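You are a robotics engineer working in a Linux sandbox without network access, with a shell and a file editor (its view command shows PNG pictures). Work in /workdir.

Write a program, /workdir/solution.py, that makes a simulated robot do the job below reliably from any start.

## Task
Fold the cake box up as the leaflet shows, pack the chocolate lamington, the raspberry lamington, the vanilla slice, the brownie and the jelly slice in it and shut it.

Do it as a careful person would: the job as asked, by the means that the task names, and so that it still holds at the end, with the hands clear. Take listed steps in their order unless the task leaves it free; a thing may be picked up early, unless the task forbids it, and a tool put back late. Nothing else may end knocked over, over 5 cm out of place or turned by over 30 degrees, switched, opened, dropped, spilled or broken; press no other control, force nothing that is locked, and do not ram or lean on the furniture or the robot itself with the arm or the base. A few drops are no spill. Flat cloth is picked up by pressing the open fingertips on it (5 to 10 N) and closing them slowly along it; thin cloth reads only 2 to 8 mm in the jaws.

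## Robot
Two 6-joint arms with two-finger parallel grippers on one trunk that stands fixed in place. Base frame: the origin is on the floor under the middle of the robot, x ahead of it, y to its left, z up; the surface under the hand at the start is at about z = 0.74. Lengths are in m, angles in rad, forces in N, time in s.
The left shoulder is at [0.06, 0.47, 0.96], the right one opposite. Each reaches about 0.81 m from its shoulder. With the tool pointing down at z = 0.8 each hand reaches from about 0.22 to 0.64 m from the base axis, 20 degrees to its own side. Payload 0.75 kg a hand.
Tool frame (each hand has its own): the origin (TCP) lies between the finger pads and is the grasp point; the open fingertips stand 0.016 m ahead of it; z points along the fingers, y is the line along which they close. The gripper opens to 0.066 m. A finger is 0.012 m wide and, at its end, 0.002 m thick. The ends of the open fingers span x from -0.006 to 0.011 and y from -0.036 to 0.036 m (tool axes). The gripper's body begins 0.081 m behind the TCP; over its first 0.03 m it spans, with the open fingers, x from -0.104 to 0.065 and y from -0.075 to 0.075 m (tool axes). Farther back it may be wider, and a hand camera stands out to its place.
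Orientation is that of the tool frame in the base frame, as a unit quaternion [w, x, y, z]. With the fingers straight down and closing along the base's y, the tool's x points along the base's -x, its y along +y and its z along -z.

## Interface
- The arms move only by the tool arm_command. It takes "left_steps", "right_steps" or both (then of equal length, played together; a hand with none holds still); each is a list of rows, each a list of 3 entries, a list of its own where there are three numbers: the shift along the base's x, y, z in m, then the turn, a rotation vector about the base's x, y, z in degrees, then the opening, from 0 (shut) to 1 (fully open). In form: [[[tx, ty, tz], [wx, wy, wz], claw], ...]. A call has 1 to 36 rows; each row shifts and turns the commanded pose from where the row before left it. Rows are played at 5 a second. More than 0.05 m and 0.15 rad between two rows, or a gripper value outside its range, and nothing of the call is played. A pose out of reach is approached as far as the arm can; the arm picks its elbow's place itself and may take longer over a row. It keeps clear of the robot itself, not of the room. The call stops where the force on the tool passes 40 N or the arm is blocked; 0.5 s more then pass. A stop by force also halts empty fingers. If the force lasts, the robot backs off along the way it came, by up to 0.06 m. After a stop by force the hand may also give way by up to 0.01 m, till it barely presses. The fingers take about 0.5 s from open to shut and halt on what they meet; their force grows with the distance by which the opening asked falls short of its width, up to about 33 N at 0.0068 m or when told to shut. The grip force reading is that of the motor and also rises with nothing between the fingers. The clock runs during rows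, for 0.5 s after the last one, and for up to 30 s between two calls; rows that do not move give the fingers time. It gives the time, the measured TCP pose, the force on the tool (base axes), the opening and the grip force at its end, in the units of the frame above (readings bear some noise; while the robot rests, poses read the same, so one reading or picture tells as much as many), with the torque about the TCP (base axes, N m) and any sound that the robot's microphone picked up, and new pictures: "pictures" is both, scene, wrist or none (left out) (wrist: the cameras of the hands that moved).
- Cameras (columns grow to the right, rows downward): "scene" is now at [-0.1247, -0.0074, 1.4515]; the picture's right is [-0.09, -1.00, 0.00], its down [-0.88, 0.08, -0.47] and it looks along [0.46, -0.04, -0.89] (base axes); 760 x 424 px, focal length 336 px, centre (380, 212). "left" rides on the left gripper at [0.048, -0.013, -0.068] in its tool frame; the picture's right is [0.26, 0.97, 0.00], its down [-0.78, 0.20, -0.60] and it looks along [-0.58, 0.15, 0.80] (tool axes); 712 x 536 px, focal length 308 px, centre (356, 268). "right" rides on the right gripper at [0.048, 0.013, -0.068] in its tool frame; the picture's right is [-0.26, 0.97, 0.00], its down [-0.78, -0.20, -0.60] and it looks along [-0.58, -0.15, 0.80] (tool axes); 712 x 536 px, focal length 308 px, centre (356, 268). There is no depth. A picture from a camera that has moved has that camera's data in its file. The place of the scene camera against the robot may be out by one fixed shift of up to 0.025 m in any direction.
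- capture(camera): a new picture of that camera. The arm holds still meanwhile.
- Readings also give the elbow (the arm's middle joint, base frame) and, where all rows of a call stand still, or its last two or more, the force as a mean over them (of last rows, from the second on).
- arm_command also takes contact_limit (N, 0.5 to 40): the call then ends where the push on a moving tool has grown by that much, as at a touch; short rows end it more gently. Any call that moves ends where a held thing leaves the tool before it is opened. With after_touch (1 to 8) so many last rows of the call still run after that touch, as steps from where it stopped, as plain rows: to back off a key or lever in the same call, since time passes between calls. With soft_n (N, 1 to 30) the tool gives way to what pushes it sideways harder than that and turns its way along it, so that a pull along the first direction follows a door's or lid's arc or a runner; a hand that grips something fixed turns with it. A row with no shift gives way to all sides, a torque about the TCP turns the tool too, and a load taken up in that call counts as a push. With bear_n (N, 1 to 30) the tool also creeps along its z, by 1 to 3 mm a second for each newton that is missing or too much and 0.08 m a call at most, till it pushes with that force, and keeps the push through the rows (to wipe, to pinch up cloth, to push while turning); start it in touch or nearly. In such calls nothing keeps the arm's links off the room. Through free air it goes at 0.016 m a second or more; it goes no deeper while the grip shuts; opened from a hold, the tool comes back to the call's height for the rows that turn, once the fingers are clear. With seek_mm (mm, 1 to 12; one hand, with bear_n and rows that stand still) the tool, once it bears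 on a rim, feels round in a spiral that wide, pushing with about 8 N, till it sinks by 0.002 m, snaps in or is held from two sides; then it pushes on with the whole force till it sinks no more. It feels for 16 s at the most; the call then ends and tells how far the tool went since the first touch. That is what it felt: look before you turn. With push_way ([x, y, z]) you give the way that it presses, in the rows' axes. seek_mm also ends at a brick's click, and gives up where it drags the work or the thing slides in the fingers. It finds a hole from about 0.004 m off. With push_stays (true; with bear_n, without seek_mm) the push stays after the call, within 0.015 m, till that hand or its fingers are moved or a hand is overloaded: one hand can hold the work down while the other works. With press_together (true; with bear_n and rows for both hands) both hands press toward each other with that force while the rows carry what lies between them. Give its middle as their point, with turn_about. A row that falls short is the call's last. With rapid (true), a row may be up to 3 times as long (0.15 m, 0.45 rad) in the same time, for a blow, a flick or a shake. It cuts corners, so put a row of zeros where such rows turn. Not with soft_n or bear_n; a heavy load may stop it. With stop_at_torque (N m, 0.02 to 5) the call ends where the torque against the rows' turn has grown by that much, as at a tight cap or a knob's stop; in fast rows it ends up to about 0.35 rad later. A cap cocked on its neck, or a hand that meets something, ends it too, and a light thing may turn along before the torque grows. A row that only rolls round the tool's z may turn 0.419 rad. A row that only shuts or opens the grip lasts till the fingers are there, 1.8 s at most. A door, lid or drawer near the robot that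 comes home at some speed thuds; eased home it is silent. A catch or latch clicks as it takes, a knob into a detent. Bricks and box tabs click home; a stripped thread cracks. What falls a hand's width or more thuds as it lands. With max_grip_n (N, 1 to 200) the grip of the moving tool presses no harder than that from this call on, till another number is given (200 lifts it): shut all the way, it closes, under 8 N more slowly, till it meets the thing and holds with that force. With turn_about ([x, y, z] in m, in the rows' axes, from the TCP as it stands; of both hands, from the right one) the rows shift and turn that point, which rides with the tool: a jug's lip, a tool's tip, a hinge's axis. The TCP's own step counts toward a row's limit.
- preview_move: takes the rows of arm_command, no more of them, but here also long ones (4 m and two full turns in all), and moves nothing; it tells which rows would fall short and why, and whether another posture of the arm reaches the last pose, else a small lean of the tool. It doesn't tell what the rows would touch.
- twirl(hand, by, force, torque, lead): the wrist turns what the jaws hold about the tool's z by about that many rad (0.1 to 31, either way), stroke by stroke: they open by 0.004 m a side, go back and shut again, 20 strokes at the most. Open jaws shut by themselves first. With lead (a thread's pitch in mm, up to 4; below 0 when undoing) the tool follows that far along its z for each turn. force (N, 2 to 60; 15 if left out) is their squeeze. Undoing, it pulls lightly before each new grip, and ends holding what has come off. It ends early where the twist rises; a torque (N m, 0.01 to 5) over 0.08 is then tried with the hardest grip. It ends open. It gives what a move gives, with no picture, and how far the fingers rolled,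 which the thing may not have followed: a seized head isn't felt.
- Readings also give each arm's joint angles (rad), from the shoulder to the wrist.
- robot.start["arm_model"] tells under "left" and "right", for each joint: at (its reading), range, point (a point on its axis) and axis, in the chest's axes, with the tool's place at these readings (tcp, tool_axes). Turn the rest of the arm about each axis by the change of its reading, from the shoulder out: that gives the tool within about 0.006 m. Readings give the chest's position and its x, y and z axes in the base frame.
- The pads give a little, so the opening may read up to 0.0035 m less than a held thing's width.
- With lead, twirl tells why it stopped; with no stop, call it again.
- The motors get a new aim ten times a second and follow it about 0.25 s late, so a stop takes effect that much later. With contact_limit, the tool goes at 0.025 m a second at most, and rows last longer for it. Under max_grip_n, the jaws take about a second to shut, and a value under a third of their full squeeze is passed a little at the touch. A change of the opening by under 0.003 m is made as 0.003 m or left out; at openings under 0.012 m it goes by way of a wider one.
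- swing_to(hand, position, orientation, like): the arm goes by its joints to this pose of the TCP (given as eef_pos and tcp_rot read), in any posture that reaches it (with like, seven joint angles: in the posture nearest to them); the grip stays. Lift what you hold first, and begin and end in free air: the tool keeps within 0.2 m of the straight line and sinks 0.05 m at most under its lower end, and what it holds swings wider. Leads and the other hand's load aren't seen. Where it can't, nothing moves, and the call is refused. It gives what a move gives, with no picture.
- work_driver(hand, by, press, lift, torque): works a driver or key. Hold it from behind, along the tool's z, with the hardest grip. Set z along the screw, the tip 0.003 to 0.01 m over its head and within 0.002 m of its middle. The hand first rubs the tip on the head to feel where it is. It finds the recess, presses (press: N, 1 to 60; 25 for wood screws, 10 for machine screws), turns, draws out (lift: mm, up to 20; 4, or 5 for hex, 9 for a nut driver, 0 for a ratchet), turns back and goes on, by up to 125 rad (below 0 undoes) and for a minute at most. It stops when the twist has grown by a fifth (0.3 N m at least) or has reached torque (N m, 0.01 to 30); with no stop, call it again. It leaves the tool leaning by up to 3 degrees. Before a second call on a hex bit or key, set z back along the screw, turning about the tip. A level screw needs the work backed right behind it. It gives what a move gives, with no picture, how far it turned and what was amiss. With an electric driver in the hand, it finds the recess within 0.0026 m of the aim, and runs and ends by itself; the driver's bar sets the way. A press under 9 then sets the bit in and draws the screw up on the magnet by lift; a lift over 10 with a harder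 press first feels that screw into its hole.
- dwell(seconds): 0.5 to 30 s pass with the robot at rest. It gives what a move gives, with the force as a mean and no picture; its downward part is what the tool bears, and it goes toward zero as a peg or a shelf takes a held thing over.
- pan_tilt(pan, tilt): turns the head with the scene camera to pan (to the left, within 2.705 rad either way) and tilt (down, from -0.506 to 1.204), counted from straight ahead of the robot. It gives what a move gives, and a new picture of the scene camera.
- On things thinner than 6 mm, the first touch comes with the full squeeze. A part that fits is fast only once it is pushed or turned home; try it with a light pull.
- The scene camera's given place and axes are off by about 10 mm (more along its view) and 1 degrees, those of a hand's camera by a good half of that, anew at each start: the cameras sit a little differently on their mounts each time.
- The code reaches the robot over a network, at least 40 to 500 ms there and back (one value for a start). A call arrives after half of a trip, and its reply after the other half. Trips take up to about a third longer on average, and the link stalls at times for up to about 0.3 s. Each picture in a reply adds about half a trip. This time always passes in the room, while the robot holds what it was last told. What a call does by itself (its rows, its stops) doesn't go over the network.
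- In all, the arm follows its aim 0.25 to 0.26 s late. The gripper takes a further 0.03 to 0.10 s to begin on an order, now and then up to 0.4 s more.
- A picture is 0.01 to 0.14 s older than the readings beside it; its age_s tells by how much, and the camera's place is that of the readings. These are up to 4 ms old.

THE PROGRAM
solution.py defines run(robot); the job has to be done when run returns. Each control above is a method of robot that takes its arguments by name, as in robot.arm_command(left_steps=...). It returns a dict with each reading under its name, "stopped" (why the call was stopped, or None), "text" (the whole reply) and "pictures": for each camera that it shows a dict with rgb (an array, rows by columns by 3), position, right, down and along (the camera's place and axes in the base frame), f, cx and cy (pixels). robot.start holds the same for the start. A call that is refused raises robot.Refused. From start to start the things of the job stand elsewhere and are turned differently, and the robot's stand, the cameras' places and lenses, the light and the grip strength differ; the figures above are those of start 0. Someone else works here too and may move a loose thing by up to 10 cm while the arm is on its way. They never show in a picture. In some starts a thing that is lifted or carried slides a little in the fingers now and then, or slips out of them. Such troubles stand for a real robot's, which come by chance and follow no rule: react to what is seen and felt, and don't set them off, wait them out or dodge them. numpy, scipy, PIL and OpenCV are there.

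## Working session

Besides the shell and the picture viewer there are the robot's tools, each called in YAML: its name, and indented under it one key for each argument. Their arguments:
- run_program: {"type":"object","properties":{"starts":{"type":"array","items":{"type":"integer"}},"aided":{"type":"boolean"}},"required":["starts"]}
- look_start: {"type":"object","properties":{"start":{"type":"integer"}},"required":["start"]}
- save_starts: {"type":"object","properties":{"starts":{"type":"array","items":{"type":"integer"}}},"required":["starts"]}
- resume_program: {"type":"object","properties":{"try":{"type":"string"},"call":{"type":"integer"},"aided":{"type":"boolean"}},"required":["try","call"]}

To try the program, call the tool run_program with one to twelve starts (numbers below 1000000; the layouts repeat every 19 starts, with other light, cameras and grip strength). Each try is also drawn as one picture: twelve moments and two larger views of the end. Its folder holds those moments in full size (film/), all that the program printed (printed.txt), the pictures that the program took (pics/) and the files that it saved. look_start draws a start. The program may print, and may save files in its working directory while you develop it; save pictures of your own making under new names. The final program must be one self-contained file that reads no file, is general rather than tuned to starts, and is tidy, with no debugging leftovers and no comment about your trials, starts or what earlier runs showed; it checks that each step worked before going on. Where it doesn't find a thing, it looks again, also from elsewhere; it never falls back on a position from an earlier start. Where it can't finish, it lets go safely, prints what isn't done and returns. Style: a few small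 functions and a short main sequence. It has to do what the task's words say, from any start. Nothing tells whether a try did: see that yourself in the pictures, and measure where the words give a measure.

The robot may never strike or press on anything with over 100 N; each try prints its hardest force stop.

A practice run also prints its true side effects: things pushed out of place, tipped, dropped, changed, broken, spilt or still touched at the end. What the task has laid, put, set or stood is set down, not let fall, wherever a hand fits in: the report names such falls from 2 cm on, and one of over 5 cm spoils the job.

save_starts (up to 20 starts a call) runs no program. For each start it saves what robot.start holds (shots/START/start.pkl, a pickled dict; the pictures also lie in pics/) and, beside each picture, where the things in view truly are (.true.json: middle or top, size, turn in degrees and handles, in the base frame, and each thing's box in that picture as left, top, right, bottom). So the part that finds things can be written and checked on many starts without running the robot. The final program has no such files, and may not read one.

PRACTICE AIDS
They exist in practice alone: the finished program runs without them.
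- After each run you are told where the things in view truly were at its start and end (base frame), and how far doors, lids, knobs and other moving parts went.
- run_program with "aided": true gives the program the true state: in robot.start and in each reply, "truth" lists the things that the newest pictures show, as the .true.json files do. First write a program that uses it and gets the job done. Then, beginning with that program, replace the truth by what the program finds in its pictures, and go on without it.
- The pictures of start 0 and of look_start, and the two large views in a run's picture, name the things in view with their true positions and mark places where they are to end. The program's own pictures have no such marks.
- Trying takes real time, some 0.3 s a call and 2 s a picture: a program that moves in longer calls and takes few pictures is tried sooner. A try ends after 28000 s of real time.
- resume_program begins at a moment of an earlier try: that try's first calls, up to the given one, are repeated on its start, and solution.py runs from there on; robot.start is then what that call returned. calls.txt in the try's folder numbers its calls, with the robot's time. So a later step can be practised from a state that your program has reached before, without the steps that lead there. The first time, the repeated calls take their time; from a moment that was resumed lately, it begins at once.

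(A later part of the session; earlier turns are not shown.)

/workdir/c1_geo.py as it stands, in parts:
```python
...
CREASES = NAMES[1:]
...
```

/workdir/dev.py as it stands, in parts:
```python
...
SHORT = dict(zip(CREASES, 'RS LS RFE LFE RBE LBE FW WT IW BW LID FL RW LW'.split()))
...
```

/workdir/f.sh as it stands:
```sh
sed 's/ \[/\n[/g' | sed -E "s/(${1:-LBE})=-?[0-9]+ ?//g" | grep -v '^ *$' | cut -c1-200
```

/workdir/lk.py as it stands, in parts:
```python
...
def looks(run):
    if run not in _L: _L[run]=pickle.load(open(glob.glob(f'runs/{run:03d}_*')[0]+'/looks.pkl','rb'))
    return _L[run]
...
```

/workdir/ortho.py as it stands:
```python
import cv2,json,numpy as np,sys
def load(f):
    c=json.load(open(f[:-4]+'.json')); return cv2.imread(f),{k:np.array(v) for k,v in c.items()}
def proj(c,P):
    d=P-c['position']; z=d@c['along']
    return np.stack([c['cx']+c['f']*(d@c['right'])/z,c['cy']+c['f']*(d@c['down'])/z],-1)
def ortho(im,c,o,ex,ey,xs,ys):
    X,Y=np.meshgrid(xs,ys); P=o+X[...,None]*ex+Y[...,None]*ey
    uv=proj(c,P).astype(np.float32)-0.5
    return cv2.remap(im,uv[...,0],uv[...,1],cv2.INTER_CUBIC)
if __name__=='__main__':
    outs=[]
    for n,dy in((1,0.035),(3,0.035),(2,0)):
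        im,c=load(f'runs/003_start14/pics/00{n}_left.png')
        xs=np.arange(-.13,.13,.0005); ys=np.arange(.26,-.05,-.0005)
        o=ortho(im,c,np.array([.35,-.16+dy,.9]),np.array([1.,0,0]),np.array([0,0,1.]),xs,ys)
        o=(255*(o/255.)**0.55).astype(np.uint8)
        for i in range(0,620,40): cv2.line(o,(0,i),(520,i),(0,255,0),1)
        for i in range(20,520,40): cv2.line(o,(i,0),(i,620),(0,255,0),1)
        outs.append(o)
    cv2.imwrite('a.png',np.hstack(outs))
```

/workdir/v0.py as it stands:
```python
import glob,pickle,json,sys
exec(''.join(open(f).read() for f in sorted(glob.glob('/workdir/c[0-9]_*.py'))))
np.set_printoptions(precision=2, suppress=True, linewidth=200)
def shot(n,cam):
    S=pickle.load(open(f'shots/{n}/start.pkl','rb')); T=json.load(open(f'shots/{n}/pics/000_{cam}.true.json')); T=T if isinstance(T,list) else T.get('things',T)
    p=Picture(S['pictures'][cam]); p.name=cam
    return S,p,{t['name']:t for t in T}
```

View /workdir/a.png

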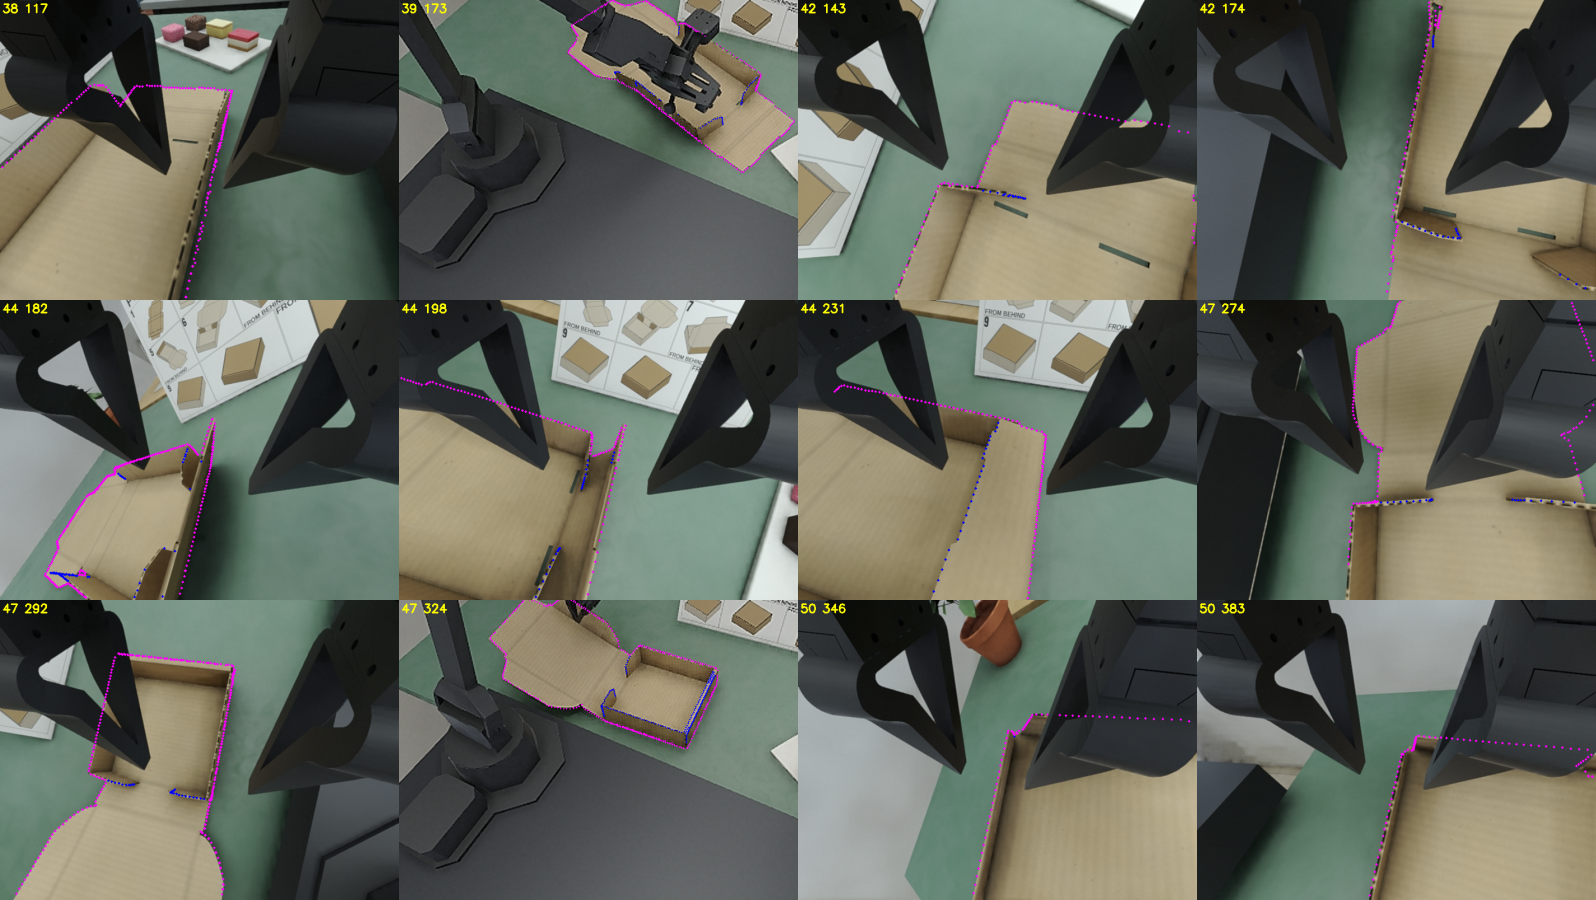

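```bash
cd /workdir; python3 - <<'E'
exec(open('lk.py').read())
for r,ns in ((36,(2,12,32,49,64)),(38,(66,74,92,104,117,125)),(42,(128,130,145,157,174)),(44,(182,198,231)),(47,(242,252,274,292)),(49,(295,320)),(54,(322,338,350,373))):
    for n in ns:
        l=[l for l in looks(r)[1] if l['n']==n][0]; b=l['T']['cake box']
        print(r,n,np.round(1000*np.array(b['centre'][:2])),b['yaw'],' '.join(f"{SHORT[c]}={l['T'].get('cake box '+c,{'now':0})['now']:.0f}" for c in CREASES if abs(l['T'].get('cake box '+c,{'now':0})['now'])>2))
E
cat runs/036_start10/printed.txt | sh f.sh | cut -c1-120 | head -60; cat maps.py
```

```text
36 2 [409. 338.] 4.0 
36 12 [348. 311.] 1.0 
36 32 [348. 310.] 2.0 RFE=12
36 49 [355. 315.] 0.0 RS=27 RFE=10
36 64 [356. 318.] 0.0 RS=82
38 66 [356. 318.] 0.0 RS=82
38 74 [423. 322.] 1.0 RS=82
38 92 [419. 324.] 0.0 RS=82 LFE=14
38 104 [419. 325.] 1.0 RS=82 LS=26 LFE=13
38 117 [417. 326.] 2.0 RS=81 LS=84 LFE=-5 LBE=-10
38 125 [396. 306.] -1.0 RS=81 LS=84 LFE=-5 LBE=-10
42 128 [378. 370.] -1.0 RS=81 LS=86 LFE=-5 LBE=-10
42 130 [378. 370.] -1.0 RS=81 LS=86 LFE=-5 LBE=-10
42 145 [375. 370.] -2.0 RS=73 LS=86 RFE=77 LFE=-5 LBE=-10
42 157 [373. 369.] -2.0 RS=73 LS=76 RFE=77 LFE=76 LBE=-10
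42 174 [369. 377.] 0.0 RS=73 LS=86 RFE=76 LFE=85 LBE=-10 FW=52
44 182 [367. 378.] -2.0 RS=84 LS=86 RFE=82 LFE=84 LBE=-10 FW=51
44 198 [364. 371.] 0.0 RS=80 LS=84 RFE=80 LFE=83 LBE=-10 FW=54 WT=37
44 231 [361. 386.] 1.0 RS=84 LS=86 RFE=84 LFE=85 LBE=-10 FW=55 WT=51 IW=61
47 242 [359. 388.] 1.0 RS=89 LS=89 RFE=90 LFE=90 LBE=-10 FW=90 WT=78 IW=101
47 252 [378. 328.] -1.0 RS=89 LS=89 RFE=90 LFE=90 LBE=-10 FW=90 WT=78 IW=101
47 274 [386. 329.] 2.0 RS=89 LS=89 RFE=90 LFE=90 RBE=84 LBE=85 FW=90 WT=78 IW=101
47 292 [385. 328.] 4.0 RS=89 LS=91 RFE=90 LFE=90 RBE=83 LBE=88 FW=90 WT=78 IW=101 BW=26
49 295 [385. 328.] 4.0 RS=89 LS=91 RFE=90 LFE=90 RBE=83 LBE=88 FW=90 WT=78 IW=101 BW=26
49 320 [388. 324.] 5.0 RS=89 LS=91 RFE=90 LFE=90 RBE=83 LBE=87 FW=90 WT=78 IW=101 BW=26 RW=91
54 322 [388. 324.] 5.0 RS=89 LS=91 RFE=90 LFE=90 RBE=83 LBE=87 FW=90 WT=78 IW=101 BW=26 RW=91
54 338 [380. 331.] 4.0 RS=89 LS=91 RFE=90 LFE=90 RBE=83 LBE=87 FW=90 WT=78 IW=101 BW=27 FL=66 RW=91
54 350 [415. 322.] -8.0 RS=89 LS=91 RFE=90 LFE=90 RBE=83 LBE=87 FW=90 WT=78 IW=101 BW=26 FL=66 RW=91
54 373 [410. 319.] -8.0 RS=89 LS=91 RFE=90 LFE=90 RBE=83 LBE=86 FW=90 WT=78 IW=101 BW=24 FL=66 RW=91 LW=100
[ 5.3 -2.  -0.5  0.1 -0.2 -0.1][-0.3 -0.1  1.   0.1 -0.2 -0.1][-0.3 -0.1  1.   0.1 -0.2 -0.1]
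[7](1,0,3 w66 g0 F-6,1,20 b-1,1,-1 y0 )
[8](-69,-26,3 w66 g0 F6,-1,4 b-63,-22,-1 y-3 )
drag
[ 9.5 -0.4  0.   0.   0.  -0. ]
[ 1.5 -3.   4.3 -0.2 -0.1  0.1][-0.6 -0.7  1.4 -0.1 -0.2  0.1][ 0.2 -1.4  0.7 -0.1 -0.2  0. ][ 1.2  0.   0.1 -0.1 -0.2  
[ 1.6  1.4 -2.3  0.2  0.3 -0.2][-0.2  0.5  0.5  0.   0.1 -0.3][-0.2  0.5  0.5  0.   0.1 -0.3]
pinch 
[20](60,-4,-2 w64 g0 F-10,-15,24 b0,5,0 y0 ) L5.6 T-0.53 n 4 
[25](62,-1,-1 w66 g1 F-1,-5,19 b0,4,0 y0 ) L2.2 T0.87
[26](60,1,-1 w63 g7 F-3,-6,17 b1,3,0 y0 )
[27](50,3,33 w56 g9 F0,1,15 b3,1,0 y1 RFE=35)=> RFE=12
[ 3.2 -1.6  0.5 -0.1 -2.   0.1][ 1.  -1.6  3.4 -0.2 -0.5 -0.2][-0.1 -0.7  0.8 -0.  -0.1 -0.2][-0.5  0.3 -0.2  0.1  0.1 -
[-0.2  0.8 -4.9  0.3  0.4  0.1][ 0.1  1.1 -0.2  0.1  0.2  0.2][-1.1  0.6  1.  -0.1  0.1 -0. ][-0.4 -0.   0.8 -0.1 -0.2  
edge 
[40](27,-127,3 w66 g0 F5,-3,-3 b-2,4,0 y0 RFE=12)
[41](26,-126,2 w46 g22 F6,-5,1 b-2,4,0 y0 RFE=12)
[42](16,-126,27 w46 g23 F0,-2,4 b-1,5,2 y0 RS=53 RFE=12)
[44](27,-126,21 w46 g23 F-3,5,1 b6,9,4 y-2 RS=27 RFE=10)=> RS=27 RFE=10
[ 0.6 -1.4 -3.7  0.3 -1.  -0.3][ 0.7  0.4  0.8 -0.  -0.3  0.2][ 0.6 -0.1  1.6 -0.2 -0.2 -0.3][ 0.   0.4  1.1 -0.1  0.1  
[-0.5  1.  -1.   0.4  0.6  0.2][ 0.5  0.9  0.   0.2 -0.1  0. ]
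[-0.7 -0.4 -0.2 -0.  -0.1  0. ][-0.7 -0.4 -0.2 -0.  -0.1  0. ]
fold d24 
[56](41,0,-0 w56 g0 F7,-3,-2 b-2,5,0 y0 RS=27 RFE=10)
[57](35,-1,9 w21 g32 F-10,3,19 b-5,4,-1 y0 RS=35 RFE=10)
[58](10,1,28 w2 g32 F9,-3,-1 b0,6,0 y0 RS=76 RFE=10)
[59](-20,1,22 w2 g33 F1,-2,5 b-2,8,0 y0 RS=138 RBE=-3)
[61](6,1,30 w2 g33 F-5,2,0 b-1,8,0 y0 RS=82 RFE=-2)=> RS=82 RFE=-2
import cv2,json,numpy as np
from ortho import *
outs=[]
for n in range(19):
    im,c=load(f'shots/{n}/pics/000_scene.png')
    s=0.003
    ys=np.arange(.8,-.45,-s); xs=np.arange(.85,.13,-s)
    o=ortho(im,c,np.array([0,0,.74]),np.array([0,1.,0]),np.array([1.,0,0]),ys,xs)
    px=lambda x,y:(int((.8-y)/s),int((.85-x)/s))
    for r,col in((.6,(0,255,0)),(.74,(0,255,255))):
        cv2.circle(o,px(.06,-.47),int(r/s),col,1)
    cv2.circle(o,px(.06,.47),int(.6/s),(255,128,0),1)
    cv2.putText(o,str(n),(5,20),0,.7,(0,0,255),2)
    outs.append(o)
outs.append(o*0)
cv2.imwrite('a.png',np.vstack([np.hstack(outs[i:i+4]) for i in range(0,20,4)]))
```

```bash
cd /workdir; python3 maps.py
```

```text
(no output)
```

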